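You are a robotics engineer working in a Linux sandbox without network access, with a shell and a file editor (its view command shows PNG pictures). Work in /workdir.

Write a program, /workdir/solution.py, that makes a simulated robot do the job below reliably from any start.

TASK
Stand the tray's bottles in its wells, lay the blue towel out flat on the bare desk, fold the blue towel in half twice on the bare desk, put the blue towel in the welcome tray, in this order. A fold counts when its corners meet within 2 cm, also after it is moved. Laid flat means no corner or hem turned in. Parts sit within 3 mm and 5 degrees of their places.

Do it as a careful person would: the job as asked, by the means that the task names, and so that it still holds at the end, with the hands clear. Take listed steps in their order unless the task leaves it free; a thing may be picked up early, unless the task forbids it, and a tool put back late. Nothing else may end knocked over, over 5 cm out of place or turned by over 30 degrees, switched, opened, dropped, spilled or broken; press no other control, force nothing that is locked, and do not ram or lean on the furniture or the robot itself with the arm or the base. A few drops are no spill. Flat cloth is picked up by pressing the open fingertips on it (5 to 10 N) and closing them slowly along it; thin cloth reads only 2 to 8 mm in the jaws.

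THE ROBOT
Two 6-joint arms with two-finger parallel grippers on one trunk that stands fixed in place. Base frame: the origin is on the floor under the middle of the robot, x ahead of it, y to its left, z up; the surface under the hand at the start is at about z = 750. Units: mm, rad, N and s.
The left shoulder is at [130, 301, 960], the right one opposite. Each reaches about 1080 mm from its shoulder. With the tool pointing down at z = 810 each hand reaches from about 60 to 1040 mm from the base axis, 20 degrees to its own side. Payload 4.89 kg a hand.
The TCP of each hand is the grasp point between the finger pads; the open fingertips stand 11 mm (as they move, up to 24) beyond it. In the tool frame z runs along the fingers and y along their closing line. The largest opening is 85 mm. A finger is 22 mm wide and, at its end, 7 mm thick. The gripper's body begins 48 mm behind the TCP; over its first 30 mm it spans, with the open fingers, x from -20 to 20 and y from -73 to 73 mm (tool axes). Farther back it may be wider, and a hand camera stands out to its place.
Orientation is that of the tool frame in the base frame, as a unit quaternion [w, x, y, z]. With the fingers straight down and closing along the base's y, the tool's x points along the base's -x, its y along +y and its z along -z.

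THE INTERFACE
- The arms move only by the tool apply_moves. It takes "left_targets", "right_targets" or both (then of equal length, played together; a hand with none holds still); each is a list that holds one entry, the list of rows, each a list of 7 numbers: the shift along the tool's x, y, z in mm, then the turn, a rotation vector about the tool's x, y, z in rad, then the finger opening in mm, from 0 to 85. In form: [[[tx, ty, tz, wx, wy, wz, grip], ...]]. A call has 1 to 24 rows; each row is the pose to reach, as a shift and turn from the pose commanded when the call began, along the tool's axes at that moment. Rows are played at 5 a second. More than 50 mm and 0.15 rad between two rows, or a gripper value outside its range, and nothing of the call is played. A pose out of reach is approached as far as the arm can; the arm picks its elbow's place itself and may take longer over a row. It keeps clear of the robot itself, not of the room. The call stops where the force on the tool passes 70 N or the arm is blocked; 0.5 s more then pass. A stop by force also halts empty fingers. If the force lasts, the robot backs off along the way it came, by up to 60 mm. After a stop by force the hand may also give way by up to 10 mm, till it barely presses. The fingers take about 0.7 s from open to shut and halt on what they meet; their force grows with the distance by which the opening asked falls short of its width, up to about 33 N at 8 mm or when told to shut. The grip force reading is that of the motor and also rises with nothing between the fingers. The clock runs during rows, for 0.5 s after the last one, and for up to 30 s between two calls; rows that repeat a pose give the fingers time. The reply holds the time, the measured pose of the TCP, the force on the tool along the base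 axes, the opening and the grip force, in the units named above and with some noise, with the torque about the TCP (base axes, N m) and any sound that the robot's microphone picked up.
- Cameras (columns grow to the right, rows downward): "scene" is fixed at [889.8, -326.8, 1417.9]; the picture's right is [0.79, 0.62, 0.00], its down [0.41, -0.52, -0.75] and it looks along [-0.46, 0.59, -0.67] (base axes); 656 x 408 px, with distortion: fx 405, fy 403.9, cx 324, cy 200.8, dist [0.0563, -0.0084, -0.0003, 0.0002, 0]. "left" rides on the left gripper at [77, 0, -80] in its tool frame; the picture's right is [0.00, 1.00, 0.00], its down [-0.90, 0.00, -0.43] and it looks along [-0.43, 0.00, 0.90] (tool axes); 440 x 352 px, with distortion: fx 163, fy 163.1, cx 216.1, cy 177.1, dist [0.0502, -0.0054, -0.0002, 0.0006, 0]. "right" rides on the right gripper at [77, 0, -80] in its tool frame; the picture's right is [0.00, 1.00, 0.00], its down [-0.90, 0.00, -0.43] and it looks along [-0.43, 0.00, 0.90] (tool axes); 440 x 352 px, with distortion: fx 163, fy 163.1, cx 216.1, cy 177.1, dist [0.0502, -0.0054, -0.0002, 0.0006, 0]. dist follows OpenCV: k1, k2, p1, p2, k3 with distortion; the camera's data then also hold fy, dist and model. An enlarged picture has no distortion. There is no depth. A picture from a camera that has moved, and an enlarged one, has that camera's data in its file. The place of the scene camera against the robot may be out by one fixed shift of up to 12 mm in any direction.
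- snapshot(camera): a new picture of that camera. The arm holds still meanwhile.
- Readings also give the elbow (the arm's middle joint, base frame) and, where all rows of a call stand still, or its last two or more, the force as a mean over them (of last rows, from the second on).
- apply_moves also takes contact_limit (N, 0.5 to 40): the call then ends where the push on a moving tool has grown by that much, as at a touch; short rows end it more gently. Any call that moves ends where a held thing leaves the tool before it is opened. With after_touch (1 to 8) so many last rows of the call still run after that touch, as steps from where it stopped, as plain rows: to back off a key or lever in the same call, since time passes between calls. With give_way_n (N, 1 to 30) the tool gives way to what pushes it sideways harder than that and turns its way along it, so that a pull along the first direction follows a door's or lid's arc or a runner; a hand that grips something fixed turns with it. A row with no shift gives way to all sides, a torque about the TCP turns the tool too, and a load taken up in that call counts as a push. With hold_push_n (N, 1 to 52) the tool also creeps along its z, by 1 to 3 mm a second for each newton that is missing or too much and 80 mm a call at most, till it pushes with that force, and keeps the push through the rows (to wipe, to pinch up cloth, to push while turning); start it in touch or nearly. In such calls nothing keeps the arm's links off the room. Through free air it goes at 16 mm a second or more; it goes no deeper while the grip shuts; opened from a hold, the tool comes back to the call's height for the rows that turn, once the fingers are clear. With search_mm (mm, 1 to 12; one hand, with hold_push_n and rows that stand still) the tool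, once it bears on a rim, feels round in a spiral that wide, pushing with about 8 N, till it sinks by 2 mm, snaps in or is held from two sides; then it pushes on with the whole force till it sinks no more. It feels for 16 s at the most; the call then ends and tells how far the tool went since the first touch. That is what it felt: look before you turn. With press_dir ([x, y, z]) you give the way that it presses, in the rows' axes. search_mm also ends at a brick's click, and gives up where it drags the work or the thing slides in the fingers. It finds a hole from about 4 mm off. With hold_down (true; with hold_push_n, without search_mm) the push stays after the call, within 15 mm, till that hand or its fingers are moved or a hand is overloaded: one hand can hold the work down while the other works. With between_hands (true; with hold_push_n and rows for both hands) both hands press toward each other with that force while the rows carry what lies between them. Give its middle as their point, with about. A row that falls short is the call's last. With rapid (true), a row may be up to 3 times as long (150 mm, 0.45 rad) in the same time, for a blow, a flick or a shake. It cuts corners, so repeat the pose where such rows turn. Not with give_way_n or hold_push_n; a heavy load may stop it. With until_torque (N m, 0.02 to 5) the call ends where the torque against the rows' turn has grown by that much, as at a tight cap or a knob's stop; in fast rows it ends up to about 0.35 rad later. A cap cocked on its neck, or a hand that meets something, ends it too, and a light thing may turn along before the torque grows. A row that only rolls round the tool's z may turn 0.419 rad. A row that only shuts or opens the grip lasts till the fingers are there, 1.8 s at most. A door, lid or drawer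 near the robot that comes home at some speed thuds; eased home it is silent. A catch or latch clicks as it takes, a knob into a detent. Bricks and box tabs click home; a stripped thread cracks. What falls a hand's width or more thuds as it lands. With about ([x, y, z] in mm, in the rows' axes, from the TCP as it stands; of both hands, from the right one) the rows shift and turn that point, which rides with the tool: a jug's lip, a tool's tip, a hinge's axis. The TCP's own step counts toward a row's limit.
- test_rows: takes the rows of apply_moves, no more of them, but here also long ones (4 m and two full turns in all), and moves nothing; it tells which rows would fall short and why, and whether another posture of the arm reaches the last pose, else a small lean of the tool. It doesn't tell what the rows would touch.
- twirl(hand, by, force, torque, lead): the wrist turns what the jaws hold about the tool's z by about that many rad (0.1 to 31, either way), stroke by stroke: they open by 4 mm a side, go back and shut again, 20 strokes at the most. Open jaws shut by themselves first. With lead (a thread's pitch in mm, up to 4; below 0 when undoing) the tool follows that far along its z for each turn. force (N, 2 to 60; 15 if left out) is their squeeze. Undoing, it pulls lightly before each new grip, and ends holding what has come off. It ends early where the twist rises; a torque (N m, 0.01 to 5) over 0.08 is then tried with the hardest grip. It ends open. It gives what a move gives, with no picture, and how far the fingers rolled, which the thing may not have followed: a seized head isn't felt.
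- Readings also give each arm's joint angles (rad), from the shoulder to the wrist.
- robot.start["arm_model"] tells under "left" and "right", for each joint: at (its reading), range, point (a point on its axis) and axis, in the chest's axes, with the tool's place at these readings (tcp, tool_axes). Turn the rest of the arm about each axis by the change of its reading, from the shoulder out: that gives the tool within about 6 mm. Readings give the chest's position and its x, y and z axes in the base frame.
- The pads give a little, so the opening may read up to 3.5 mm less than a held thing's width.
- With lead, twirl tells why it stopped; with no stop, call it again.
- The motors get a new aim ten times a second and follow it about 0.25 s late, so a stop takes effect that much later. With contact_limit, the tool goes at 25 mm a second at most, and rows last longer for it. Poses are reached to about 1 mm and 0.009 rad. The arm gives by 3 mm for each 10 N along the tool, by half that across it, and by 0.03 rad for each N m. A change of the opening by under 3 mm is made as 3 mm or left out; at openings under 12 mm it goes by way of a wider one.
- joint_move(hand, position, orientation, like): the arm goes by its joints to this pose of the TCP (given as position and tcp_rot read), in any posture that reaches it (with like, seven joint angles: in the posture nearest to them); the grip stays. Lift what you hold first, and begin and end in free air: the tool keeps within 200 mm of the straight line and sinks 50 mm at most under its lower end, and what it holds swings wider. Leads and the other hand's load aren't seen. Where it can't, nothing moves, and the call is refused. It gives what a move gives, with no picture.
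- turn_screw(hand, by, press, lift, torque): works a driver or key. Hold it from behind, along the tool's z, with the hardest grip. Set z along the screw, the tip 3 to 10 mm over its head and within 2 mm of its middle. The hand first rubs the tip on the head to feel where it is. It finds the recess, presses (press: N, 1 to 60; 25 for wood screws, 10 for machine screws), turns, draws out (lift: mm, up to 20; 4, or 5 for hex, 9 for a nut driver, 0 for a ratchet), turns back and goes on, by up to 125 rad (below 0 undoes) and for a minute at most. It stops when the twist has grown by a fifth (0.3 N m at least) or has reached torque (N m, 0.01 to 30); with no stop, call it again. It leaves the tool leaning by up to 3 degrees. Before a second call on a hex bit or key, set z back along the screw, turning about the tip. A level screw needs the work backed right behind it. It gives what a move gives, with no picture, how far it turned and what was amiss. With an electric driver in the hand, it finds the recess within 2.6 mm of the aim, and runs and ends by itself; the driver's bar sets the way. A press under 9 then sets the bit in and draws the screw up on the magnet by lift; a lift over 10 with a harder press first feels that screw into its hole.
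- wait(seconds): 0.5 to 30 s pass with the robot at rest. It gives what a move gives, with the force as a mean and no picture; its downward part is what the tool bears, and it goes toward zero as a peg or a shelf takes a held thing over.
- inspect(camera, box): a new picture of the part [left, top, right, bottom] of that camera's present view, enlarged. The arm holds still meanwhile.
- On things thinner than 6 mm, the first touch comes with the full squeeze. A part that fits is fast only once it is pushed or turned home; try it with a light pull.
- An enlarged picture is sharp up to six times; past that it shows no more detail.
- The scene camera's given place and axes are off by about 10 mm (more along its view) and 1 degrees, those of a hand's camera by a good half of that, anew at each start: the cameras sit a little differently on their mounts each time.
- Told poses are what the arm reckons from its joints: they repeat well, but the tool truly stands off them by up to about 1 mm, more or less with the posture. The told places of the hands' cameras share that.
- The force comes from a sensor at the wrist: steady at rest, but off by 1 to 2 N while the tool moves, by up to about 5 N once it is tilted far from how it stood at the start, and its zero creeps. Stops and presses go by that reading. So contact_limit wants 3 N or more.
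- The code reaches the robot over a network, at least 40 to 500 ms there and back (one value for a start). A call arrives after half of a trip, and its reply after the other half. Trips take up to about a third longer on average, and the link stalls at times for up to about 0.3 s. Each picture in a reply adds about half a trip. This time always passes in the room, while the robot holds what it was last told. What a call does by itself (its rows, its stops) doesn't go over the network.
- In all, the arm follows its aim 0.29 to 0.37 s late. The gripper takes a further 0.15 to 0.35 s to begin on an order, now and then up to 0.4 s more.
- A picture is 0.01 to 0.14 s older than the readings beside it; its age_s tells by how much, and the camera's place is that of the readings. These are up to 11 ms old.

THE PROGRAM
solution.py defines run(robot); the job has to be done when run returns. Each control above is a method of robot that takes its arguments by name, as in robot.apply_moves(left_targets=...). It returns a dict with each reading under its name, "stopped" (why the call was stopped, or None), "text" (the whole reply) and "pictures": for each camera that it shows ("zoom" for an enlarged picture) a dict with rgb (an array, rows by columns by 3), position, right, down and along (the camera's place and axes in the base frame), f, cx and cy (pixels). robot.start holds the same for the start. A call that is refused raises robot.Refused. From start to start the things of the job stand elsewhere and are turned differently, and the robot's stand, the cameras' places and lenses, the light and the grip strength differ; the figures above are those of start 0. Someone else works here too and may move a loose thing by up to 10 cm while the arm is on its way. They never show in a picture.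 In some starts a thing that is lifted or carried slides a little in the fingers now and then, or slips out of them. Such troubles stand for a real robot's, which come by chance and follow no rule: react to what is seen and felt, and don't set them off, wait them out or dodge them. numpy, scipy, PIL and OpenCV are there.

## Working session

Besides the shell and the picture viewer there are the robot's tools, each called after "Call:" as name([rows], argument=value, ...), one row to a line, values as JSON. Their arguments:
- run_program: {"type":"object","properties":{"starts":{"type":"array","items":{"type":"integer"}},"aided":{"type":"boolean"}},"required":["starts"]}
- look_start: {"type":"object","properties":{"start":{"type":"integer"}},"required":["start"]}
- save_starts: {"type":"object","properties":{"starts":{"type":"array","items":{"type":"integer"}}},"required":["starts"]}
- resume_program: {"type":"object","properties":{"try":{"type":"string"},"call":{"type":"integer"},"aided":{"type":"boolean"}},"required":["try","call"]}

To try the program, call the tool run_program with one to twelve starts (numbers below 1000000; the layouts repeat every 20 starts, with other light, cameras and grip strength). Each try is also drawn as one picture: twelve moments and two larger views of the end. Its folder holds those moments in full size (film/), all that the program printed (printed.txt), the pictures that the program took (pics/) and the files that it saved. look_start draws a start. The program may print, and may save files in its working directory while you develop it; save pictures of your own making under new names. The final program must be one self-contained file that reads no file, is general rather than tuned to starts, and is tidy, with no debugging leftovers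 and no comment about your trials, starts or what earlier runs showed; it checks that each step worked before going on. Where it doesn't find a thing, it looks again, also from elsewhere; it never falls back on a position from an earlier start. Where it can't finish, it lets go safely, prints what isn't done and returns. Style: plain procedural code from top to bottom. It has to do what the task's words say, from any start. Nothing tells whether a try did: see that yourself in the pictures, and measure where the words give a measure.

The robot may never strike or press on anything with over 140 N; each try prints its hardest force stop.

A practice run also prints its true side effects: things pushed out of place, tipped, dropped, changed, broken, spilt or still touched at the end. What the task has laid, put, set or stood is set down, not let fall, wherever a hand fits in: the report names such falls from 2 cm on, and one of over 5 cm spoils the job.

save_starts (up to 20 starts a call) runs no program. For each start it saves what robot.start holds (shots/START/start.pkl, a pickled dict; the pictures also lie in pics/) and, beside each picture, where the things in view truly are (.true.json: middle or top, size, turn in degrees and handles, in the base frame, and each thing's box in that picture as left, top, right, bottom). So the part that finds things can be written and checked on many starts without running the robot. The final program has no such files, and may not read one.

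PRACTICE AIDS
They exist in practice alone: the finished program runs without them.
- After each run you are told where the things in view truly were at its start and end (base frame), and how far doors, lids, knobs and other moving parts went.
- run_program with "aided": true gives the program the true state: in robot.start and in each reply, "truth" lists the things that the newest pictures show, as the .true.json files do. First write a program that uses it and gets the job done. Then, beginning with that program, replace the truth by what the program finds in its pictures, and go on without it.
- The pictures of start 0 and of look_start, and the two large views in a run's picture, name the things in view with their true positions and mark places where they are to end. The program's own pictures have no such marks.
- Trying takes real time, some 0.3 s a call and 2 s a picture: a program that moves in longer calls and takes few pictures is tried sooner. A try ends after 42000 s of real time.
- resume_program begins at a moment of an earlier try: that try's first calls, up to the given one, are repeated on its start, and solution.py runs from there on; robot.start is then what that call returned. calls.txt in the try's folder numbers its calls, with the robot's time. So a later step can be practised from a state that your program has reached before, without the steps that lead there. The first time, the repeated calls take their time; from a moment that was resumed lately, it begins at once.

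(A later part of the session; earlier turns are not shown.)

View /workdir/view/a.png

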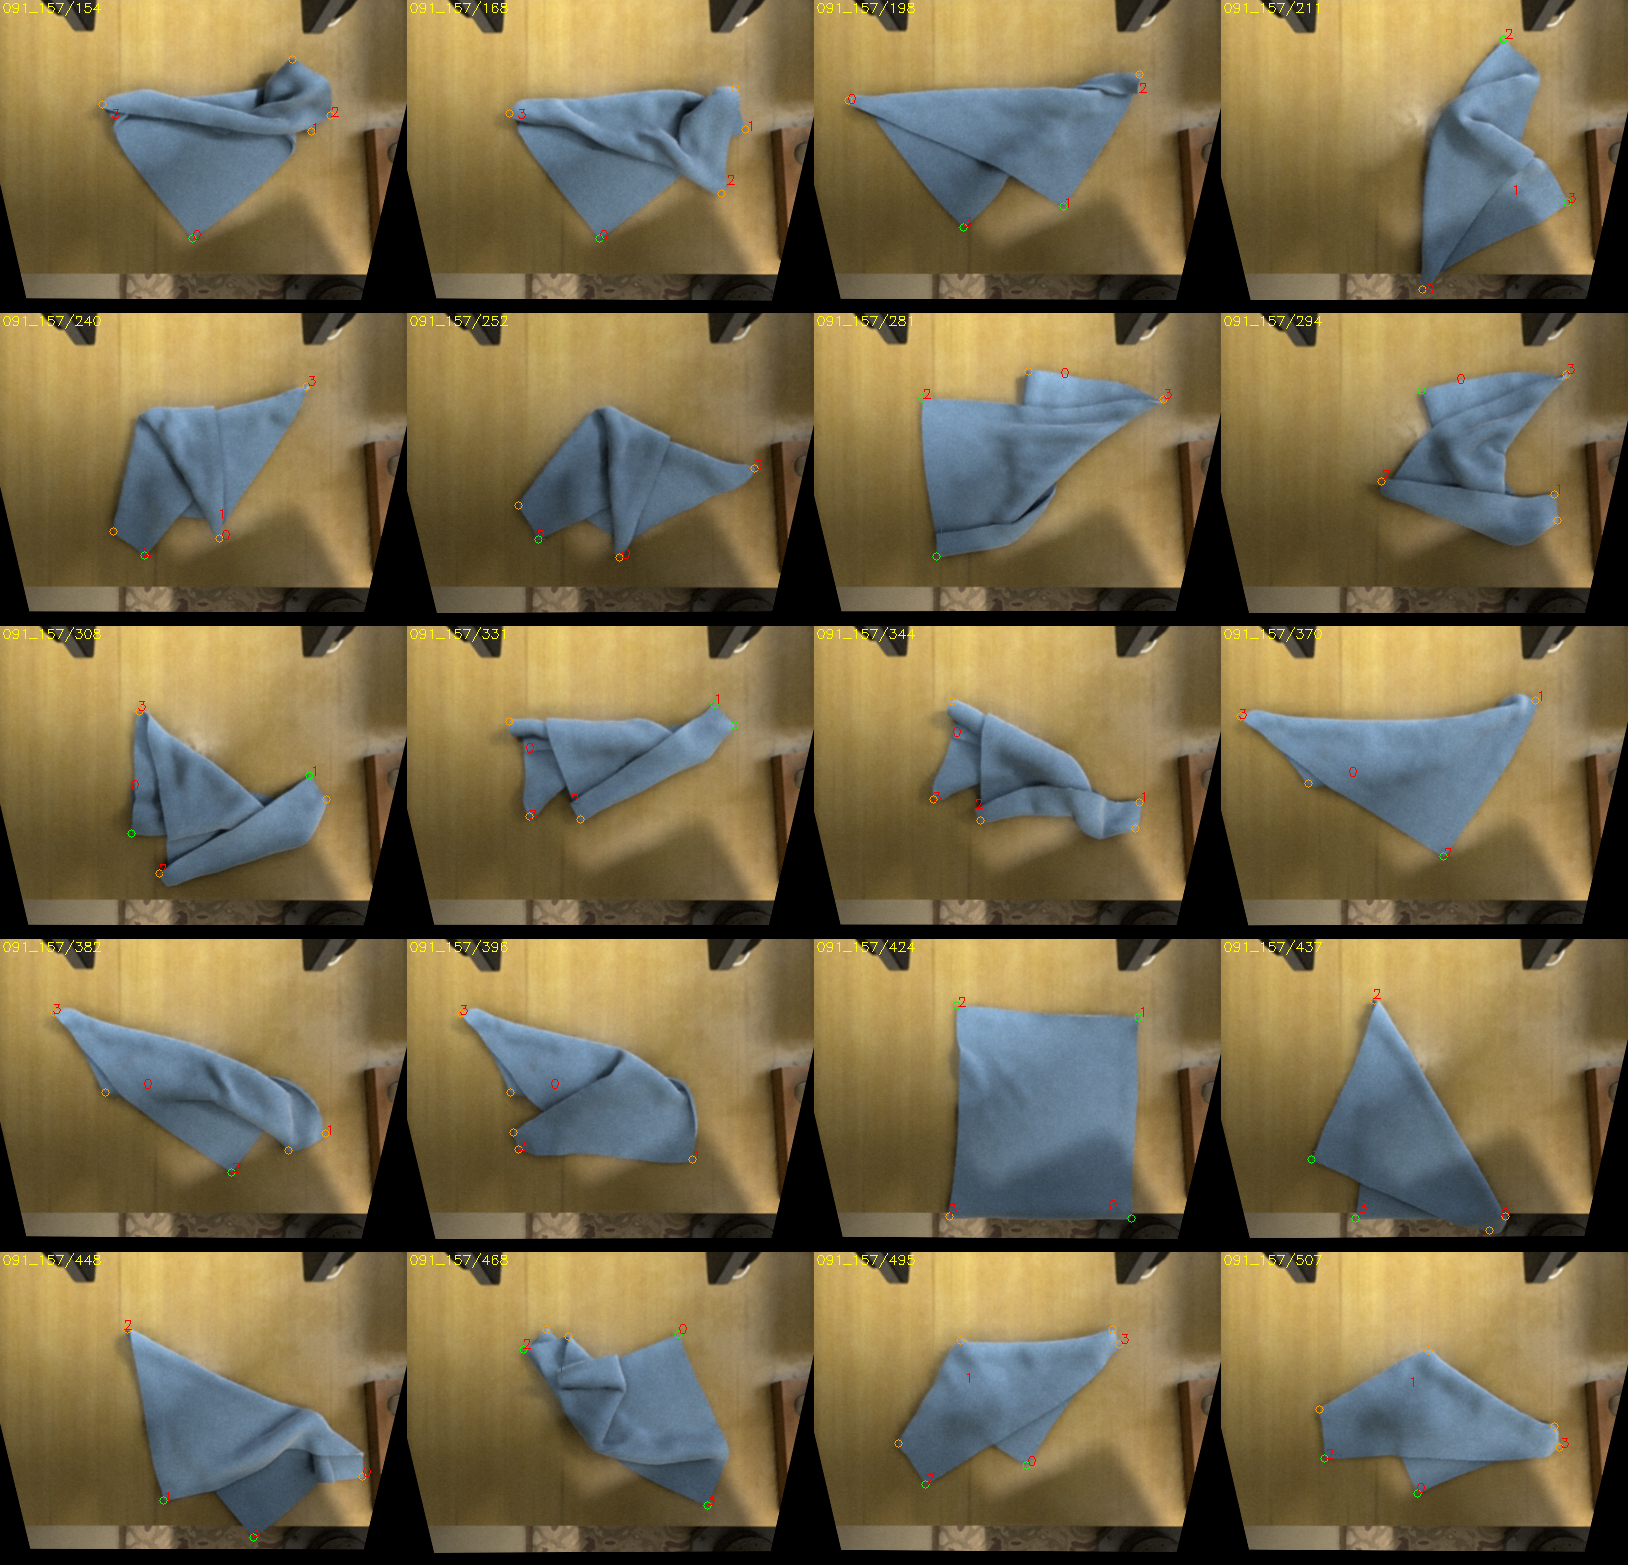

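```bash
cd /workdir && wc -l src/*.py && cat src/a_core.py
```

```text
  253 src/a_core.py
  132 src/b_see.py
   99 src/c_tray.py
  201 src/d_bottles.py
  264 src/e_cloth.py
  177 src/f_flat.py
  268 src/g_fold.py
   35 src/h_run.py
 1429 total
"""Stands the bottles in the tray's wells, lays the towel flat, folds it twice and puts it in the tray.

Lengths are in mm and angles in rad, in the base frame. All seeing is done with the hand cameras.
"""
from itertools import combinations, product

import cv2
import numpy as np
from scipy.ndimage import gaussian_filter1d, gaussian_gradient_magnitude, map_coordinates, maximum_filter1d, median_filter
from scipy.optimize import least_squares
from scipy.spatial.transform import Rotation

# The robot
HANDS = ("left", "right")
SIDE = {"left": 1, "right": -1}
ARM_BASE = {"left": np.array([60.0, 420.0]), "right": np.array([60.0, -420.0])}
PARKING = {"left": np.array([470.0, 620.0, 1080.0]), "right": np.array([400.0, -600.0, 1060.0])}
SHOULDER_Z, UPPER_ARM, FOREARM, ARM_RADIUS = 960.0, 425.0, 392.0, 56.0
CAMERA = np.array([77.0, 0.0, -80.0])
HAND_BALLS = np.array([[0, 0, -60, 26], [0, 42, -40, 22], [0, -42, -40, 22], [0, 0, -105, 42], [0, 0, -160, 44],
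                       [0, 0, -230, 62], [*CAMERA, 28]], float)  # x, y, z in the tool frame, and radius

# The things
DESK = 750.0
DESK_DEPTH = 450.0
BOX_DEPTH, BOX_FROM_WALL, BOX_TOP = 292.0, (715.0, 1055.0), 905.0  # the room that is kept free for the white box
CLEAR = 945.0  # a height at which a hand passes over everything on the desk
TRAY_FLOOR, TRAY_RIM = 756.0, 778.0
WELL_MOUTH = 776.5
TRAY_HALF = np.array([165.0, 105.0])
WELLS_FROM_MIDDLE, WELL_PITCH, WELL_RADIUS = 132.0, 63.5, 16.0
COMPARTMENT_FROM_MIDDLE, COMPARTMENT_HALF = 33.0, np.array([124.0, 97.0])
BOTTLE_HEIGHT, BOTTLE_WIDTH, CAP_LEVEL = 84.0, 30.0, 831.0
BOTTLE_GRIP = 43.0  # the height of the TCP over the foot of a held bottle
TOWEL_LONG, TOWEL_SHORT = 399.0, 295.0
CREEP = 2.0  # how far off its middle the towel is pinched, as the upper half of a fold comes out longer
PATIENCE = 4000.0  # s; after that the towel is not spread anew

UP = np.array([0.0, 0.0, 1.0])

hand = {h: {"fix": np.zeros(6)} for h in HANDS}  # the latest readings, and the camera's correction
world = {}                                       # the robot, and what has been seen of the room


class Trouble(Exception):
    """A step did not work."""


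class Moved(Trouble):
    """A thing is no longer where it was seen."""


# ---------------------------------------------------------------- geometry

def unit(v):
    return np.asarray(v, float) / np.linalg.norm(v)


def norm(v):
    return np.linalg.norm(v, axis=-1)


def heading(v):
    return np.arctan2(v[1], v[0])


def toward(angle):
    return np.array([np.cos(angle), np.sin(angle)])


def across(v):
    """v turned a quarter turn to the left."""
    return np.stack([-v[..., 1], v[..., 0]], -1)


def wrap(angle, period=2 * np.pi):
    return (angle + period / 2) % period - period / 2


def at(xy, z):
    xy = np.asarray(xy, float)
    return np.stack(np.broadcast_arrays(xy[..., 0], xy[..., 1], z), -1)


def turned(rotation_vector):
    return Rotation.from_rotvec(rotation_vector).as_matrix()


def down(yaw=0.0, lean=0.0, lean_to=np.pi):
    """The tool pointing down, its jaws closing along y turned by yaw, its tip leaning toward the heading lean_to."""
    return turned(at(-lean * across(toward(lean_to)), 0)) @ turned(yaw * UP) @ np.diag([-1.0, 1.0, -1.0])


def turn_between(first, last):
    """The rotation vector, in the tool's axes, between two orientations, by the way round that the wrist's stop leaves open."""
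    turn = Rotation.from_matrix(first.T @ last).as_rotvec()
    yaws = [heading(-R[:2, 0] - across(R[:2, 1])) for R in (first, last)]
    return turn - 2 * np.pi * unit(turn) if abs(yaws[1] - yaws[0]) > 3 and turn[2] * (yaws[1] - yaws[0]) > 0 else turn


def tip_length(opening):
    """How far the fingertips stand beyond the TCP."""
    return np.interp(opening, [0, 20, 45, 65, 85], [24, 24, 22, 18, 11])


def arm_points(h, p, R):
    """Points along the forearm and the wrist at this pose; None unless the arm gets there with its joints off their stops."""
    base = at(ARM_BASE[h], SHOULDER_Z)
    wrist = p - 242 * R[:, 2] - base
    if norm(wrist[:2]) < 180:
        return None
    plane = toward(heading(wrist) + SIDE[h] * np.arcsin(133 / norm(wrist[:2])))
    link = unit(np.cross(R[:, 2], at(across(plane), 0)))
    joint = wrist - 100 * link
    end = at(plane * (joint[:2] @ plane), joint[2])
    if not 150 < norm(end) < 806 or abs(np.arctan2(link @ R[:, 1], -link @ R[:, 0])) > 2.85:
        return None
    pitch = np.arctan2(end[2], end[:2] @ plane) + np.arccos((UPPER_ARM ** 2 + end @ end - FOREARM ** 2) / (2 * UPPER_ARM * norm(end)))
    elbow = UPPER_ARM * at(np.cos(pitch) * plane, np.sin(pitch))
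    return base + np.r_[np.linspace(elbow, end, 12), [(end + joint) / 2, joint]]


def reaches(h, p, R):
    return arm_points(h, p, R) is not None


def tray_axes():
    return np.c_[world["tray"]["axis"], across(world["tray"]["axis"])]


def compartment():
    return world["tray"]["middle"] + COMPARTMENT_FROM_MIDDLE * world["tray"]["axis"]


def hand_balls(p, R):
    return p + HAND_BALLS[:, :3] @ R.T


def fits(h, p, R, bottles=()):
    """Whether the arm gets to this pose, and keeps off the desk, the wall, the white box, the tray and the bottles."""
    arm = arm_points(h, p, R)
    if arm is None:
        return False
    c, radius = np.r_[hand_balls(p, R), arm], np.r_[HAND_BALLS[:, 3], np.full(len(arm), ARM_RADIUS)] + 4
    tray = world["tray"]
    local = (c[:, :2] - tray["middle"]) @ tray_axes()
    from_wall = world["wall"] - c[:, 1]
    beside_box = np.maximum(BOX_FROM_WALL[0] - from_wall, from_wall - BOX_FROM_WALL[1])
    gaps = [c[:, 2] - DESK, from_wall,
            norm(np.maximum(np.c_[np.abs(local) - TRAY_HALF, c[:, 2] - TRAY_RIM], 0)),
            norm(np.maximum(np.c_[world["front"] + BOX_DEPTH - c[:, 0], beside_box, c[:, 2] - BOX_TOP], 0))]
    for bottle in (*tray["wells"], *bottles):
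        gaps.append(norm(np.maximum(np.c_[norm(c[:, :2] - bottle) - 14, c[:, 2] - TRAY_FLOOR - BOTTLE_HEIGHT], 0)))
    return bool(np.all(np.array(gaps) > radius))


# ---------------------------------------------------------------- moving

def read(reply):
    for h in HANDS:
        if h + "_position" in reply:
            w, x, y, z = reply[h + "_tcp_rot"]
            hand[h].update(p=np.array(reply[h + "_position"], float), R=Rotation.from_quat([x, y, z, w]).as_matrix(),
                           opening=reply[h + "_opening"], squeeze=reply[h + "_gripper_force"])
    world["time"] = reply.get("t", world.get("time"))
    dev_read(reply)  # dev
    return reply


def arrived(goals):
    """Whether the hands are at these points; one that lags is given a moment more."""
    if any(norm(hand[h]["p"] - goal) > 4 for h, goal in goals.items()):
        log("lag", [round(norm(hand[h]["p"] - goal)) for h, goal in goals.items()])  # dev
        read(world["robot"].wait(seconds=0.6))
    return all(norm(hand[h]["p"] - goal) < 10 for h, goal in goals.items())


def play(paths, **options):
    """Plays (position, orientation, grip) rows for one hand or both; tells why they were stopped, or None."""
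    for first in range(0, len(next(iter(paths.values()))), 24):
        targets = {}
        for h, path in paths.items():
            p0, R0 = hand[h]["p"], hand[h]["R"]
            rows = [[*R0.T @ (p - p0), *Rotation.from_matrix(R0.T @ R).as_rotvec(), grip] for p, R, grip in path[first:first + 24]]
            targets[h + "_targets"] = [np.array(rows).tolist()]
            hand[h]["grip"] = rows[-1][6]
        try:
            stopped = read(world["robot"].apply_moves(**targets, **options))["stopped"]
        except world["robot"].Refused as refusal:
            raise Trouble(f"a move was refused: {refusal}")
        if stopped:
            return stopped
        if not options and not arrived({h: path[:first + 24][-1][0] for h, path in paths.items()}):
            log("SHORT", hands(), D["last"]["text"][:500].replace("\n", " | "))  # dev
            return "a hand fell short"
    return None


def route(legs, speed=240.0, rest=0, **options):
    """Moves through (position, orientation, grip) waypoints, where None keeps what was before; tells why it stopped."""
    paths = {h: [(hand[h]["p"], hand[h]["R"], hand[h]["grip"])] for h in legs}
    for waypoints in zip(*legs.values()):
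        steps = {}
        for h, (p, R, grip) in zip(legs, waypoints):
            p0, R0, grip0 = paths[h][-1]
            steps[h] = (np.zeros(3) if p is None else p - p0,
                        np.zeros(3) if R is None else turn_between(R0, R),
                        grip0 if grip is None else grip)
        count = int(np.ceil(max(max(5 * norm(shift) / speed, norm(turn) / 0.135, 1) for shift, turn, _ in steps.values())))
        for h, (shift, turn, grip) in steps.items():
            p0, R0, _ = paths[h][-1]
            paths[h] += [(p0 + shift * i / count, R0 @ turned(turn * i / count), grip) for i in range(1, count + 1)]
    return play({h: path[1:] + path[-1:] * rest for h, path in paths.items()}, **options)


def travel(legs, **options):
    """A route that has to run to its end."""
    stopped = route(legs, **options)
    if stopped:
        raise Trouble(stopped)


def move(h, p=None, R=None, grip=None, **options):
    travel({h: [(p, R, grip)]}, **options)


def touch_down(h, lowest, force=4):
    """Lowers the hand till it touches; False if it gets to the height lowest without a touch."""
    return route({h: [(at(hand[h]["p"], lowest), None, None)]}, speed=25, contact_limit=force) is not None


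def above(h, p, R, z):
    """The point over this pose at the height z or higher, drawn in as far as the arm's reach asks."""
    p = at(p, max(z, p[2]))
    for _ in range(12):
        if not reaches(h, p, R) and norm(p[:2] - ARM_BASE[h]) > 600:
            p = p - at(10 * unit(p[:2] - ARM_BASE[h]), 0)
    return p


def rise(h, z):
    """The waypoint straight over the hand."""
    return above(h, hand[h]["p"], hand[h]["R"], z), None, None


def park(h):
    if norm(hand[h]["p"] - PARKING[h]) > 20:
        travel({h: [rise(h, CLEAR), (PARKING[h], down(), 85)]})


def make_way(h):
    """Takes the other hand, which is empty, out of this one's way."""
    park("left" if h == "right" else "right")
```

```bash
cd /workdir && cat src/b_see.py
```

```text
# ---------------------------------------------------------------- seeing

def corrected(pic, fix):
    """The picture with its camera turned by fix[:3] / 200 and shifted by fix[3:], in the camera's own axes."""
    axes = np.c_[pic["right"], pic["down"], pic["along"]]
    right, downward, along = (axes @ turned(fix[:3] / 200)).T
    return dict(pic, position=pic["position"] + axes @ fix[3:], right=right, down=downward, along=along)


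def picture(h, box):
    pic = corrected(read(world["robot"].inspect(camera=h, box=[float(b) for b in box]))["pictures"]["zoom"], hand[h]["fix"])
    dev_keep(h, pic)  # dev
    return pic


def view_pose(target, distance, yaw, lean):
    R = down(yaw, lean, yaw + np.pi)
    return target - R @ (CAMERA + distance * unit([-0.26, 0, 0.966])), R


def look_at(h, target, distance, half_width, yaw=0.0, lean=0.26):
    """Takes a picture of the target from about that distance, clear of the fingers."""
    p, R = view_pose(target, distance, yaw, lean)
    for _ in range(30):
        if not reaches(h, p, R):
            p = p + at(10 * unit(ARM_BASE[h] + [450, 0] - p[:2]), 0)
    travel({h: [rise(h, min(p[2], 900)), (p, R, 85)]}, rest=1)
    return picture(h, [216 - half_width, 150 - 0.8 * half_width, 216 + half_width, 150 + 0.8 * half_width])


def project(pic, points):
    d = np.asarray(points, float) - pic["position"]
    depth = d @ pic["along"]
    return np.stack([pic["cx"] + pic["f"] * (d @ pic["right"]) / depth, pic["cy"] + pic["f"] * (d @ pic["down"]) / depth], -1)


def on_level(pic, pixels, z):
    """Where the rays of these pixels meet the level z, as x and y."""
    uv = (np.asarray(pixels, float) - [pic["cx"], pic["cy"]]) / pic["f"]
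    ray = pic["along"] + uv[..., :1] * pic["right"] + uv[..., 1:] * pic["down"]
    return pic["position"][:2] + ray[..., :2] * (z - pic["position"][2]) / np.minimum(ray[..., 2:], -0.05)


def in_view(pic, points, margin=0):
    uv = project(pic, points)
    return np.all((uv >= margin) & (uv <= np.array(pic["rgb"].shape[1::-1]) - 1 - margin), axis=-1)


def sample(pic, image, points):
    uv = project(pic, points)
    return map_coordinates(image, [uv[..., 1], uv[..., 0]], order=1, mode="nearest")


def channels(pic, blur=0.7):
    return cv2.split(cv2.GaussianBlur(pic["rgb"].astype(np.float32), (0, 0), blur))


def level_grid(pic, z, step):
    """A grid of points on the level z over all that the picture shows; its rows run along x."""
    h, w = pic["rgb"].shape[:2]
    seen = np.clip(on_level(pic, [[0, 0], [w, 0], [0, h], [w, h]], z), pic["position"][:2] - 560, pic["position"][:2] + 560)
    xs, ys = (np.arange(low, high, step) for low, high in zip(seen.min(0), seen.max(0)))
    return at(np.stack(np.meshgrid(xs, ys, indexing="ij"), -1), z)


def towel_mask(pic, darkest=25):
    r, g, b = channels(pic, 0.8)
    return ((b - r > 0.08 * (b + r + 10)) & (b > g) & (b > darkest)).astype(np.uint8)


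def well_middle(pic, image, middle):
    """Refines the middle of a well from the steps in brightness along rays."""
    rays = toward(np.linspace(0, 2 * np.pi, 48, endpoint=False)).T
    radii = WELL_RADIUS + np.arange(-3.5, 4, 0.2)
    for _ in range(3):
        values = sample(pic, image, at(middle + rays[:, None] * radii[:, None], WELL_MOUTH))
        edge = radii[gaussian_filter1d(values, 3, axis=1, order=1, mode="nearest").argmax(1)]
        fit = least_squares(lambda v: edge - v[2] - rays @ v[:2], [0, 0, WELL_RADIUS], loss="soft_l1", f_scale=0.4)
        middle = middle + fit.x[:2]
    return middle


def empty_wells(pic):
    """The middles of all that looks like an empty well, the clearest first."""
    step = 1.5
    image = np.log(channels(pic, 0.4)[0] + 8)
    grid = level_grid(pic, WELL_MOUTH, step)
    top = cv2.GaussianBlur(sample(pic, image, grid), (0, 0), 0.8)
    steps = []
    for ray in toward(np.linspace(0, 2 * np.pi, 16, endpoint=False)).T:
        inside, outside = (np.roll(top, -np.round(ray * (WELL_RADIUS + d) / step).astype(int), (0, 1)) for d in (-3, 4.5))
        steps.append(outside - inside)
    score = np.sort(steps, axis=0)[1:6].mean(0) * cv2.erode(in_view(pic, grid).astype(np.uint8), np.ones((21, 21)))
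    peaks = (score > 0.12) & (score == cv2.dilate(score, np.ones((21, 21))))
    return [well_middle(pic, image, p[:2]) for p in grid[peaks][np.argsort(-score[peaks])[:8]]]


def row_of_three(points):
    """The three of the points that stand as the wells do, from near to far, or None."""
    for trio in combinations(points, 3):
        a, b, c = max(([trio[i], trio[i - 1], trio[i - 2]] for i in range(3)), key=lambda t: norm(t[0] - t[2]))
        if abs(norm(c - a) - 2 * WELL_PITCH) < 18 and norm(a + c - 2 * b) < 9:
            return np.array([a, b, c] if a[0] < c[0] else [c, b, a])
    return None


def bottle_masks(pic):
    """The pixels of the bottles' green glass, and those that are as black as their caps."""
    r, g, b = channels(pic)
    green = (g > 1.25 * r + 2) & (g > 1.03 * b)
    bright = np.median(r)
    black = ~green & (r - b < 0.1 * (r + b) + 2) & (b - r < 0.14 * (r + b) + 3) & (r < bright)
    return green, black


def caps(pic):
    """The pixels of the middles of the black patches that border on green glass and are much darker than it."""
    green, black = bottle_masks(pic)
    shade = channels(pic)[1]
    black = cv2.morphologyEx(black.astype(np.uint8), cv2.MORPH_OPEN, np.ones((3, 3)))
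    count, labels, stats, middles = cv2.connectedComponentsWithStats(black)
    found = []
    for i in range(1, count):
        pixels_per_mm = pic["f"] / norm(at(on_level(pic, middles[i], TRAY_RIM + 30), TRAY_RIM + 30) - pic["position"])
        size, reach = stats[i, cv2.CC_STAT_AREA] / pixels_per_mm ** 2, 2 * int(8 * pixels_per_mm) + 3
        if 70 < size < 1400:
            glass = shade[green & (cv2.dilate((labels == i).astype(np.uint8), np.ones((reach, reach))) > 0)]
            if len(glass) > 50 * pixels_per_mm ** 2 and np.median(shade[labels == i]) < min(size / 350, 0.63) * np.percentile(glass, 80):
                found.append(middles[i])
    return found
```

```bash
cd /workdir && cat src/e_cloth.py
```

```text
# ---------------------------------------------------------------- seeing the towel

def on_desk(depth, side):
    """The point so far behind the desk's front edge and so far to the left of the tray."""
    return np.array([world["front"] + depth, world["tray_end"] + side])


def area(outline):
    return cv2.contourArea(outline.astype(np.float32), True)


def towel_outline(pic, z, darkest=25):
    """The outline of the largest blue patch, anticlockwise on the level z with a point every 2 mm, or None."""
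    r, _, b = channels(pic)
    near = cv2.dilate(towel_mask(pic, darkest), np.ones((5, 5)))
    blueness = cv2.resize(np.where(near, (b - r) / (b + r + 10), -0.2), None, fx=3, fy=3)
    hem = 2 * int(3.5 * pic["f"] / (pic["position"][2] - z)) + 1
    blue = cv2.morphologyEx((blueness > 0.03).astype(np.uint8), cv2.MORPH_CLOSE, np.ones((hem, hem)))
    contours = cv2.findContours(blue, cv2.RETR_EXTERNAL, cv2.CHAIN_APPROX_NONE)[0]
    largest = max(contours, key=cv2.contourArea, default=None)
    if largest is None or len(largest) < 200:
        return None
    points = gaussian_filter1d(on_level(pic, (largest[:, 0] - 1) / 3, z), 2, axis=0, mode="wrap")
    points = points if area(points) > 0 else points[::-1]
    way = np.r_[0, np.cumsum(norm(np.diff(points, axis=0)))]
    return np.stack([np.interp(np.arange(0, way[-1], 2.0), way, c) for c in points.T], -1)


def survey(middle=None, z=DESK + 4):
    """The outline of the whole towel, seen from above."""
    middle = on_desk(190, 220) if middle is None else middle
    for attempt in range(8):
        h = "left" if middle[1] > world["tray"]["low"][1] else "right"
        make_way(h)
        travel({h: [rise(h, 880), (at(middle + [40, 0], min(1070 + 30 * attempt, 1150)), down(0, 0.15), 85)]}, rest=1)
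        pic = picture(h, [85, 20, 355, 236])
        outline = towel_outline(pic, z)
        log("survey", None if outline is None else round(area(outline) / 1000), towel_truth())  # dev
        if outline is not None and in_view(pic, at(outline, z), 3).all():
            world.update(outline=outline, level=z, eye=pic["position"])
            return outline
        middle = on_desk(190, (-100, 400, -450)[attempt % 3]) if outline is None else np.clip(outline.mean(0), on_desk(40, -550), on_desk(300, 400))
    raise Trouble("the towel was not found")


def still_there(h):
    """Whether this hand's camera shows no wood inside the outline that was last seen, at any height that the towel may have."""
    pic = picture(h, [60, 100, 380, 351])
    outline, eye, level = world["outline"], world["eye"], world["level"]
    inside = outline + 0.6 * across(np.roll(outline, -5, 0) - np.roll(outline, 5, 0))
    depths = np.array([cv2.pointPolygonTest(outline.astype(np.float32), tuple(point), True) for point in inside])
    inside = at(inside[(depths > 9) & (norm(outline - hand[h]["p"][:2]) < 170)], level)
    r, _, b = channels(pic)
    heights = np.arange(0, 80, 10) if level == DESK + 4 and not lies_flat(outline) else np.zeros(1)
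    points = inside + (eye - inside) * heights[:, None, None] / (eye[2] - level)
    wood = (sample(pic, r - 1.4 * b, points) > 6) & in_view(pic, points)
    log("still", wood.all(0).sum())  # dev
    return wood.all(0).sum() < 20


def straight_fit(points):
    """A point on the line through these points, its direction, and how far they stray from it."""
    middle = points.mean(0)
    way = np.linalg.svd(points - middle, full_matrices=False)[2][0]
    return middle, way * np.sign(way @ (points[-1] - points[0])), np.abs((points - middle) @ across(way)).max()


def tip_at(outline, i):
    """The outline's tip at this index; a square, crisp one is likely to be one of the towel's own corners."""
    a, way_in, stray_in = straight_fit(outline[np.arange(i - 22, i - 2) % len(outline)])
    b, way_out, stray_out = straight_fit(outline[np.arange(i + 3, i + 23) % len(outline)])
    tip = {"index": i, "point": outline[i], "square": False}
    if abs(way_in @ way_out) < 0.17 and max(stray_in, stray_out) < 1.5:
        meet = a + way_in * ((b - a) @ across(way_out)) / (way_in @ across(way_out))
        if norm(outline - meet).min() < 4:
            tip.update(point=meet, square=True)
    return tip


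def tips(outline):
    before, after = outline - np.roll(outline, 8, 0), np.roll(outline, -8, 0) - outline
    bend = wrap(heading(after.T) - heading(before.T))
    return [tip_at(outline, i) for i in np.flatnonzero((bend > 0.7) & (bend == maximum_filter1d(bend, 17, mode="wrap")))]


def inward_at(outline, point):
    """The direction from this point of the outline into the cloth."""
    around = point + np.array(list(product(range(-40, 41, 4), repeat=2)))
    contour = outline.astype(np.float32)
    return unit(np.mean([p for p in around if norm(p - point) < 42 and cv2.pointPolygonTest(contour, tuple(p), False) > 0], 0) - point)


def as_rectangle(outline):
    """The outline's four outermost tips, anticlockwise with a long side first, and the lengths of the sides."""
    box = cv2.boxPoints(cv2.minAreaRect(outline.astype(np.float32)))
    u, v = sorted((box[1] - box[0], box[2] - box[1]), key=norm, reverse=True)
    u = unit(u)
    corners = np.array([tip_at(outline, np.argmax(outline @ (a * u + b * across(u))))["point"] for a, b in ((-1, -1), (1, -1), (1, 1), (-1, 1))])
    return corners, norm(np.roll(corners, -1, 0) - corners)


def far_corners(outline):
    """The right and the left end of the outline's far long side."""
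    corners = as_rectangle(outline)[0]
    return corners[:2] if corners[1, 1] > corners[0, 1] else corners[2:]


def on_bare_desk(outline):
    tray = np.abs((outline - world["tray"]["middle"]) @ tray_axes()) - TRAY_HALF
    depths = outline[:, 0] - world["front"]
    return tray.max(1).min() > 2 and depths.min() > 12 and depths.max() < DESK_DEPTH - 12


def lies_flat(outline):
    """Whether the towel shows its full size and has no corner missing."""
    corners, sides = as_rectangle(outline)
    beyond = max(-cv2.pointPolygonTest(corners.astype(np.float32), tuple(point), True) for point in outline)
    log("flat?", sides.round(), round(beyond), round(area(outline) / TOWEL_LONG / TOWEL_SHORT, 3))  # dev
    return np.abs(sides - [TOWEL_LONG, TOWEL_SHORT] * 2).max() < 15 and beyond < 20 and area(outline) > 0.96 * TOWEL_LONG * TOWEL_SHORT


# ---------------------------------------------------------------- handling the towel

HOLD_YAW = {"left": np.pi / 2, "right": -np.pi / 2}  # the jaws close along x and the cameras face each other
LEAST_SPAN = 185.0                                   # which keeps the cameras apart


def room_for_fingers(point, R, width):
    """Whether both fingertips come down on the desk or on the floor of the tray's compartment."""
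    ends = point + np.array(list(product((-11, 11), (-width / 2 - 7, width / 2 + 7)))) @ R[:2, :2].T
    off_tray = (np.abs((ends - world["tray"]["middle"]) @ tray_axes()) > TRAY_HALF + 3).any(1)
    in_compartment = (np.abs((ends - compartment()) @ tray_axes()) < COMPARTMENT_HALF - 3).all()
    return in_compartment or off_tray.all() and np.all(np.abs(ends[:, 0] - world["front"] - DESK_DEPTH / 2) < DESK_DEPTH / 2 + 4)


def pinch_poses(h, point, yaw, width, freedom=0.0):
    """The (cost, position, orientation) of each way to put both fingertips on this point, about this yaw, best first."""
    poses = []
    for twist in np.arange(-int(freedom / 0.26), int(freedom / 0.26) + 1) * 0.26:
        if abs(yaw + twist) > {"left": 2.9, "right": 2.0}[h] or not room_for_fingers(point, down(yaw + twist), width):
            continue
        for lean in np.arange(-12, 13) * 0.07:
            R = down(yaw + twist, lean, yaw + twist)
            p = at(point, DESK + 11 * abs(np.sin(lean))) - tip_length(width) * R[:, 2]
            if fits(h, p, R) and reaches(h, p + 75 * UP, R):
                poses.append((abs(twist) + abs(lean), p, R))
    return sorted(poses, key=lambda pose: pose[0])


def hands_apart(left, right):
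    gaps = norm(hand_balls(*left)[:, None] - hand_balls(*right)) - HAND_BALLS[:, 3] - HAND_BALLS[:, 3:]
    return gaps.min() > 25


def pair_poses(a, b, width, freedom=0.0):
    """Poses for both hands that pinch these two points across the line between them, or None."""
    right, left = (a, b) if (b - a) @ toward(1.15) > 0 else (b, a)
    yaw = heading(left - right)
    if abs(yaw - 1.6) > 0.75 or norm(a - b) < LEAST_SPAN:
        return None
    rights, lefts = pinch_poses("right", right, yaw - np.pi, width, freedom), pinch_poses("left", left, yaw, width, freedom)
    for r, l in sorted(product(rights[:30], lefts[:30]), key=lambda pair: pair[0][0] + pair[1][0]):
        if hands_apart(l[1:], r[1:]):
            return {"left": l[1:], "right": r[1:]}
    return None


def hover(poses, width):
    """Brings the hands over their poses, and makes sure that the towel has not been moved meanwhile."""
    z = CLEAR if "right" in poses else 900
    travel({h: [rise(h, z), (above(h, p, R, z), R, width), (p + 75 * UP, R, width)] for h, (p, R) in poses.items()}, rest=1)
    if not still_there(next(iter(poses))):
        raise Moved("the towel is no longer where it was")


def squeeze(h, force):
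    """Shuts the jaws in steps till they press this hard, since a full squeeze can tangle a thick bunch; tells whether they hold cloth."""
    while hand[h]["squeeze"] < force and hand[h]["grip"] > 0:
        move(h, grip=max(hand[h]["grip"] - 3, 0), rest=2)
        log("squeeze", h, hand[h]["grip"], hand[h]["opening"], hand[h]["squeeze"])  # dev
    return hand[h]["opening"] > 1.2


def pinch(poses, width):
    """Presses the open fingertips on the cloth and shuts them along it; if they catch nothing, again, wider and farther in."""
    hover(poses, width)
    travel({h: [(p + 25 * UP, None, None)] for h, (p, R) in poses.items()})
    for h, (p, R) in poses.items():
        for opening in (width, width + 14):
            touch_down(h, p[2] - 10)
            rows = [(hand[h]["p"], R, grip) for grip in (opening, opening, *np.linspace(opening - 4, 9, 6), 9)]
            play({h: rows}, hold_push_n=7, press_dir=(-R[2]).tolist())
            log("squeeze", h, hand[h]["grip"], hand[h]["opening"], hand[h]["squeeze"])  # dev
            squeeze(h, 12)
            move(h, hand[h]["p"] + 6 * UP)
            log("pinch", hands())  # dev
            if squeeze(h, 7):
                break
            move(h, grip=width + 14, rest=3)
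            move(h, p + at(7 * unit(world["outline"].mean(0) - p[:2]), 25))
        else:
            raise Trouble("the jaws did not catch the towel")


def fingertips(h):
    return hand[h]["p"] + tip_length(0) * hand[h]["R"][:, 2]


def hold_pose(h, tip, yaw=None):
    """How a hand holds the towel with its fingertips at this point: leaning as far as its reach asks, and off the left shoulder."""
    outward = unit(tip[:2] - ARM_BASE[h])
    off_shoulder = turned([0, max(345 - norm([tip[0], world["tray_end"] + 42] - ARM_BASE["left"]), 0) / 160, 0])
    for lean in np.arange(0.15 * (h == "right"), 1.3, 0.05):
        R = off_shoulder @ down(HOLD_YAW[h] if yaw is None else yaw, lean, heading(outward))
        p = tip - tip_length(0) * R[:, 2]
        if reaches(h, p + at(6 * outward, 0), R):
            break
    return p, R, None


def deepest(limit, side, z):
    """How far behind the desk's front edge, up to this limit, the right hand can hold the towel."""
    depths = np.arange(limit, limit - 60, -5)
    return next((depth for depth in depths if fits("right", *hold_pose("right", at(on_desk(depth, side), z))[:2])), depths[-1])


def check_held(hands):
    if not all(squeeze(h, 7) for h in hands):
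        raise Trouble("the towel slipped out of the jaws")


def carry(paths, yaw=None, speed=120, rest=0):
    """Takes the held towel through these points."""
    travel({h: [hold_pose(h, p, yaw) for p in path] for h, path in paths.items()}, speed=speed, rest=rest)
    check_held(paths)


def lift(hands, z):
    travel({h: [rise(h, z)] for h in hands}, speed=130)
    check_held(hands)


def lay_down(ends, way, hang, drag=60, yaw=None, floor=DESK):
    """Brushes the hanging towel's foot over the floor and lowers the rest onto it, till the fingertips are at these ends."""
    paths = {h: np.linspace(at(end - (hang + drag) * way, floor + hang + 12), at(end, floor + 18), 5) for h, end in ends.items()}
    carry({h: [path[0] + 15 * UP, path[0]] for h, path in paths.items()}, yaw, rest=3)
    carry({h: path[1:] for h, path in paths.items()}, yaw)


def let_go(hands, width, way):
    travel({h: [(None, None, width)] for h in hands}, rest=3)
    travel({h: [(hand[h]["p"] + at(15 * way, 45), None, None)] for h in hands}, speed=80)


def put_towel_down():
    """Lowers the towel onto the desk if a hand has lifted it, and frees both hands."""
    holding = [h for h in HANDS if hand[h]["squeeze"] > 2 and 1.2 < hand[h]["opening"] < 20 and hand[h]["p"][2] > 800]
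    if holding:
        ends = {h: np.clip(fingertips(h)[:2], on_desk(220, 50 if len(holding) > 1 or h == "right" else 200), on_desk(220, 450)) for h in holding}
        route({h: [hold_pose(h, at(end, z)) for z in (1050, 780)] for h, end in ends.items()}, speed=120)
    route({h: [(None, None, 50)] for h in HANDS}, rest=3)
    route({h: [rise(h, 930)] for h in HANDS}, speed=120)
```

```bash
cd /workdir && cat src/f_flat.py
```

```text
# ---------------------------------------------------------------- laying the towel flat

def edge_from(outline, tip, step, squares):
    """The far end of the fairly straight stretch of the outline that starts at this tip, and whether it is a square tip."""
    indices = (tip["index"] + step * np.arange(min(240, len(outline) // 2))) % len(outline)
    run, farthest = outline[indices] - outline[indices[0]], tip["point"]
    for k in np.flatnonzero((norm(run) > 195) & (norm(run) < TOWEL_LONG + 15)):
        inward = step * run[:k] @ across(unit(run[k]))
        if indices[k] in squares and norm(run[k]) > 220 and inward.min() > -40 and inward.max() < 70:
            return squares[indices[k]], True
        if np.abs(inward).max() < 0.06 * norm(run[k]):
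            farthest = outline[indices[k]]
    return farthest, False


def hem_hold(worth, a, b, whole):
    """A hold by the ends of the stretch of hem that runs anticlockwise from a to b."""
    along = unit(b - a)
    points = np.maximum([a + 15 * along, b - 15 * along] + 24 * across(along), [world["front"] + 25, -np.inf])
    return {"worth": worth - 0.35 * ((a + b)[0] - 2 * world["front"]), "tips": (a, b), "points": points, "width": 36, "whole": whole}


def tip_hold(outline, a, b):
    """A hold by any two tips of the outline."""
    points = a + 26 * inward_at(outline, a), b + 26 * inward_at(outline, b)
    return {"worth": norm(a - b) - 0.7 * ((a + b)[0] - 2 * world["front"]), "tips": (a, b), "points": points, "width": 42, "whole": False}


def holds(outline):
    """The most promising ways to hold the towel: by a whole long hem, a part of one, another hem, or tips far apart."""
    all_tips, shown = tips(outline), area(outline) / TOWEL_LONG / TOWEL_SHORT
    squares = {tip["index"]: tip["point"] for tip in all_tips if tip["square"] and shown > 0.36}
    found = [tip_hold(outline, a, b) for a, b in combinations([tip["point"] for tip in all_tips], 2) if 200 < norm(a - b) < 460]
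    for tip in (tip for tip in all_tips if tip["index"] in squares):
        edges = {step: edge_from(outline, tip, step, squares) for step in (1, -1)}
        for step, (end, whole) in edges.items():
            length, other = norm(end - tip["point"]), norm(edges[-step][0] - tip["point"])
            is_long = length > TOWEL_SHORT + 20 or not whole and edges[-step][1] and abs(other - TOWEL_SHORT) < 20
            is_short = whole or other > TOWEL_SHORT + 20
            if length > 0 and not (whole and step < 0):
                worth = length + (500 + 100 * whole if is_long else 150 if is_short else 300)
                found.append(hem_hold(worth, *(tip["point"], end)[::step], whole and length > TOWEL_LONG - 25))
    corners, sides = as_rectangle(outline)
    found += [hem_hold(950, corners[i], corners[i + 1], True) for i in (0, 2) if shown > 0.8 and abs(sides[i] - TOWEL_LONG) < 25]
    if shown < 0.58 and np.abs(sides[::2] - TOWEL_LONG).max() < 25:
        found.append(hem_hold(1300, *far_corners(outline), True))
    found = [hold for hold in found if max(tip[0] for tip in hold["tips"]) > world["front"] + 8 and norm(np.subtract(*hold["points"])) > LEAST_SPAN]
    found = sorted((hold for hold in found if hold["worth"] > -50), key=lambda hold: -hold["worth"])[:7]
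    for hold in found:
        hold["poses"] = pair_poses(*hold["points"], hold["width"], 1.3)
        if not hold["poses"]:
            hold["worth"] -= max(0.3 * hold["worth"], 60) * (1 + (not right_hand_gets(min(hold["points"], key=lambda p: p @ toward(1.15)))))
    return sorted(found, key=lambda hold: -hold["worth"])


def right_hand_gets(point):
    return point[1] < world["tray_end"] + 130 and bool(pinch_poses("right", point, -1.3, 42, 0.8))


def hang_taut():
    """Lifts the pinched towel clear of the desk and draws it taut between the hands."""
    lift(HANDS, 900)
    right, left = fingertips("right")[:2], fingertips("left")[:2]
    span, angle = norm(left - right), heading(left - right)
    base = on_desk(90, 42)
    paths = {h: [] for h in HANDS}
    for part in (1 / 3, 2 / 3, 1):
        paths["right"].append(at(right + part * (base - right), 876 + 190 * part))
        paths["left"].append(paths["right"][-1] + at(span * toward(angle + part * (np.pi / 2 - angle)), 0))
    carry(paths, speed=150, rest=2)
    room = min(base[1] + 430, world["wall"] - 90) - hand["left"]["p"][1]
    if abs(span + 30 - TOWEL_LONG) > 11 and route({"left": [(hand["left"]["p"] + [0, room, 0], None, None)]}, speed=20, contact_limit=3):
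        move("left", hand["left"]["p"] - [0, 4, 0], rest=2)
    log("taut", round(span), hands(), [(hand[h]["grip"], hand[h]["squeeze"]) for h in HANDS], towel_truth())  # dev
    check_held(HANDS)


def draw_over_edge():
    """Lowers the hanging towel before the desk's edge and draws it onto the desk, which brings its free corners to the front."""
    sides = {h: fingertips(h)[1] - world["tray_end"] for h in HANDS}
    last = deepest(285, sides["right"], 770)
    for stage in (((-33, 1066), (-33, 810)), ((last - 75, 800), (last, 770))):
        carry({h: [at(on_desk(depth, sides[h]), z) for depth, z in stage] for h in HANDS})
    let_go(HANDS, 40, toward(0))


def lay_toward_robot():
    """Lays the towel down that hangs from a long hem, that hem nearest."""
    sides = {h: fingertips(h)[1] - world["tray_end"] for h in HANDS}
    hang, last = TOWEL_SHORT - 40, 62
    drag = deepest(380, sides["right"], DESK + hang + 20) - last - hang
    lay_down({h: on_desk(last, sides[h]) for h in HANDS}, toward(np.pi), hang, drag)
    let_go(HANDS, 75, np.zeros(2))


def pinch_near(outline, point):
    """Pinches the towel's border with the left hand, as near to this point as the hand gets."""
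    for tip in sorted(outline[::4], key=lambda p: norm(p - point)):
        inward = inward_at(outline, tip)
        poses = pinch_poses("left", tip + 28 * inward, wrap(heading(inward) - np.pi / 2 - 0.5, np.pi) + 0.5, 44, 0.8)
        if poses:
            return pinch({"left": poses[0][1:]}, 44)
    raise Trouble("the towel lies out of reach")


def bring_within_reach(outline, hold):
    """Drags one tip of this hold to where its hand can pinch it; gives where both tips should be then."""
    (right, right_point), (left, _) = sorted(zip(hold["tips"], hold["points"]), key=lambda pair: pair[1] @ toward(1.15))
    if right_hand_gets(right_point):
        moved, kept, end = left, right, np.maximum(right_point + [0, np.clip(0.9 * norm(left - right), 270, 330)], on_desk(110, 0))
    else:
        moved, kept, end = right, left, on_desk(140, 55)
    log("drag", rel([moved, end]))  # dev
    pinch_near(outline, moved)
    start = fingertips("left")[:2]
    travel({"left": [(at(start, 835), None, None), (at(end, 835), None, None), (at(end, 795), None, None)]}, speed=100)
    let_go(["left"], 60, unit(end - start))
    return kept, end + 25 * unit(end - kept)


def hold_near(outline, places):
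    """The hold by the tips of the outline that are nearest to these two places."""
    points = [(tip["point"], 0) for tip in tips(outline)] + [(point, 45) for point in outline[::4]]
    hold = tip_hold(outline, *(min(points, key=lambda p: norm(p[0] - place) + p[1])[0] for place in places))
    return dict(hold, poses=pair_poses(*hold["points"], hold["width"], 1.3))


def draw_out(outline):
    """Hangs the towel from its farthest tip and lays it down in a line along the desk."""
    log("draw out")  # dev
    pinch_near(outline, outline[np.argmax(norm(outline - outline.mean(0)))])
    lift(["left"], 1000)
    carry({"left": [at(fingertips("left"), 1200), at(on_desk(150, 70), 1200)]}, 0, rest=3)
    carry({"left": [at(on_desk(150, 70), 1110), at(on_desk(150, 220), 1010), at(on_desk(150, 430), 775)]}, 0)
    let_go(["left"], 50, toward(np.pi / 2))


def lay_out_flat():
    """Spreads the towel again and again till it lies flat, its long sides along the desk."""
    best, stalls, drags, failures = 0, 0, 0, 0
    for _ in range(36):
        if world["time"] > PATIENCE:
            break
        outline = survey()
        if midline_poses(outline):
            return
        if drags in (1, 2):
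            choices = [hold_near(outline, places)]
        else:
            stalls = 0 if area(outline) > 1.03 * best else stalls + 1
            best = max(best, area(outline))
            choices = holds(outline)[max(stalls - 3, 0) + failures // 2:]
            choices = [hold for hold in choices if hold["poses"] or not drags]
        try:
            if not choices or stalls > 5:
                best, drags = 0, 0
                draw_out(outline)
            elif choices[0]["poses"]:
                log("spread", choices[0]["whole"], round(choices[0]["worth"]), rel(choices[0]["points"]), "stalls", stalls)  # dev
                pinch(choices[0]["poses"], choices[0]["width"])
                hang_taut()
                if choices[0]["whole"] and stalls % 3 != 2:
                    lay_toward_robot()
                else:
                    draw_over_edge()
                drags = 0
            else:
                places = bring_within_reach(outline, choices[0])
                drags += 1
            failures = 0
        except Trouble as trouble:
            log("trouble", trouble, hands())  # dev
            put_towel_down()
            best, drags, failures = 0, 0, failures + 1
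    raise Trouble("the towel does not lie flat")
```

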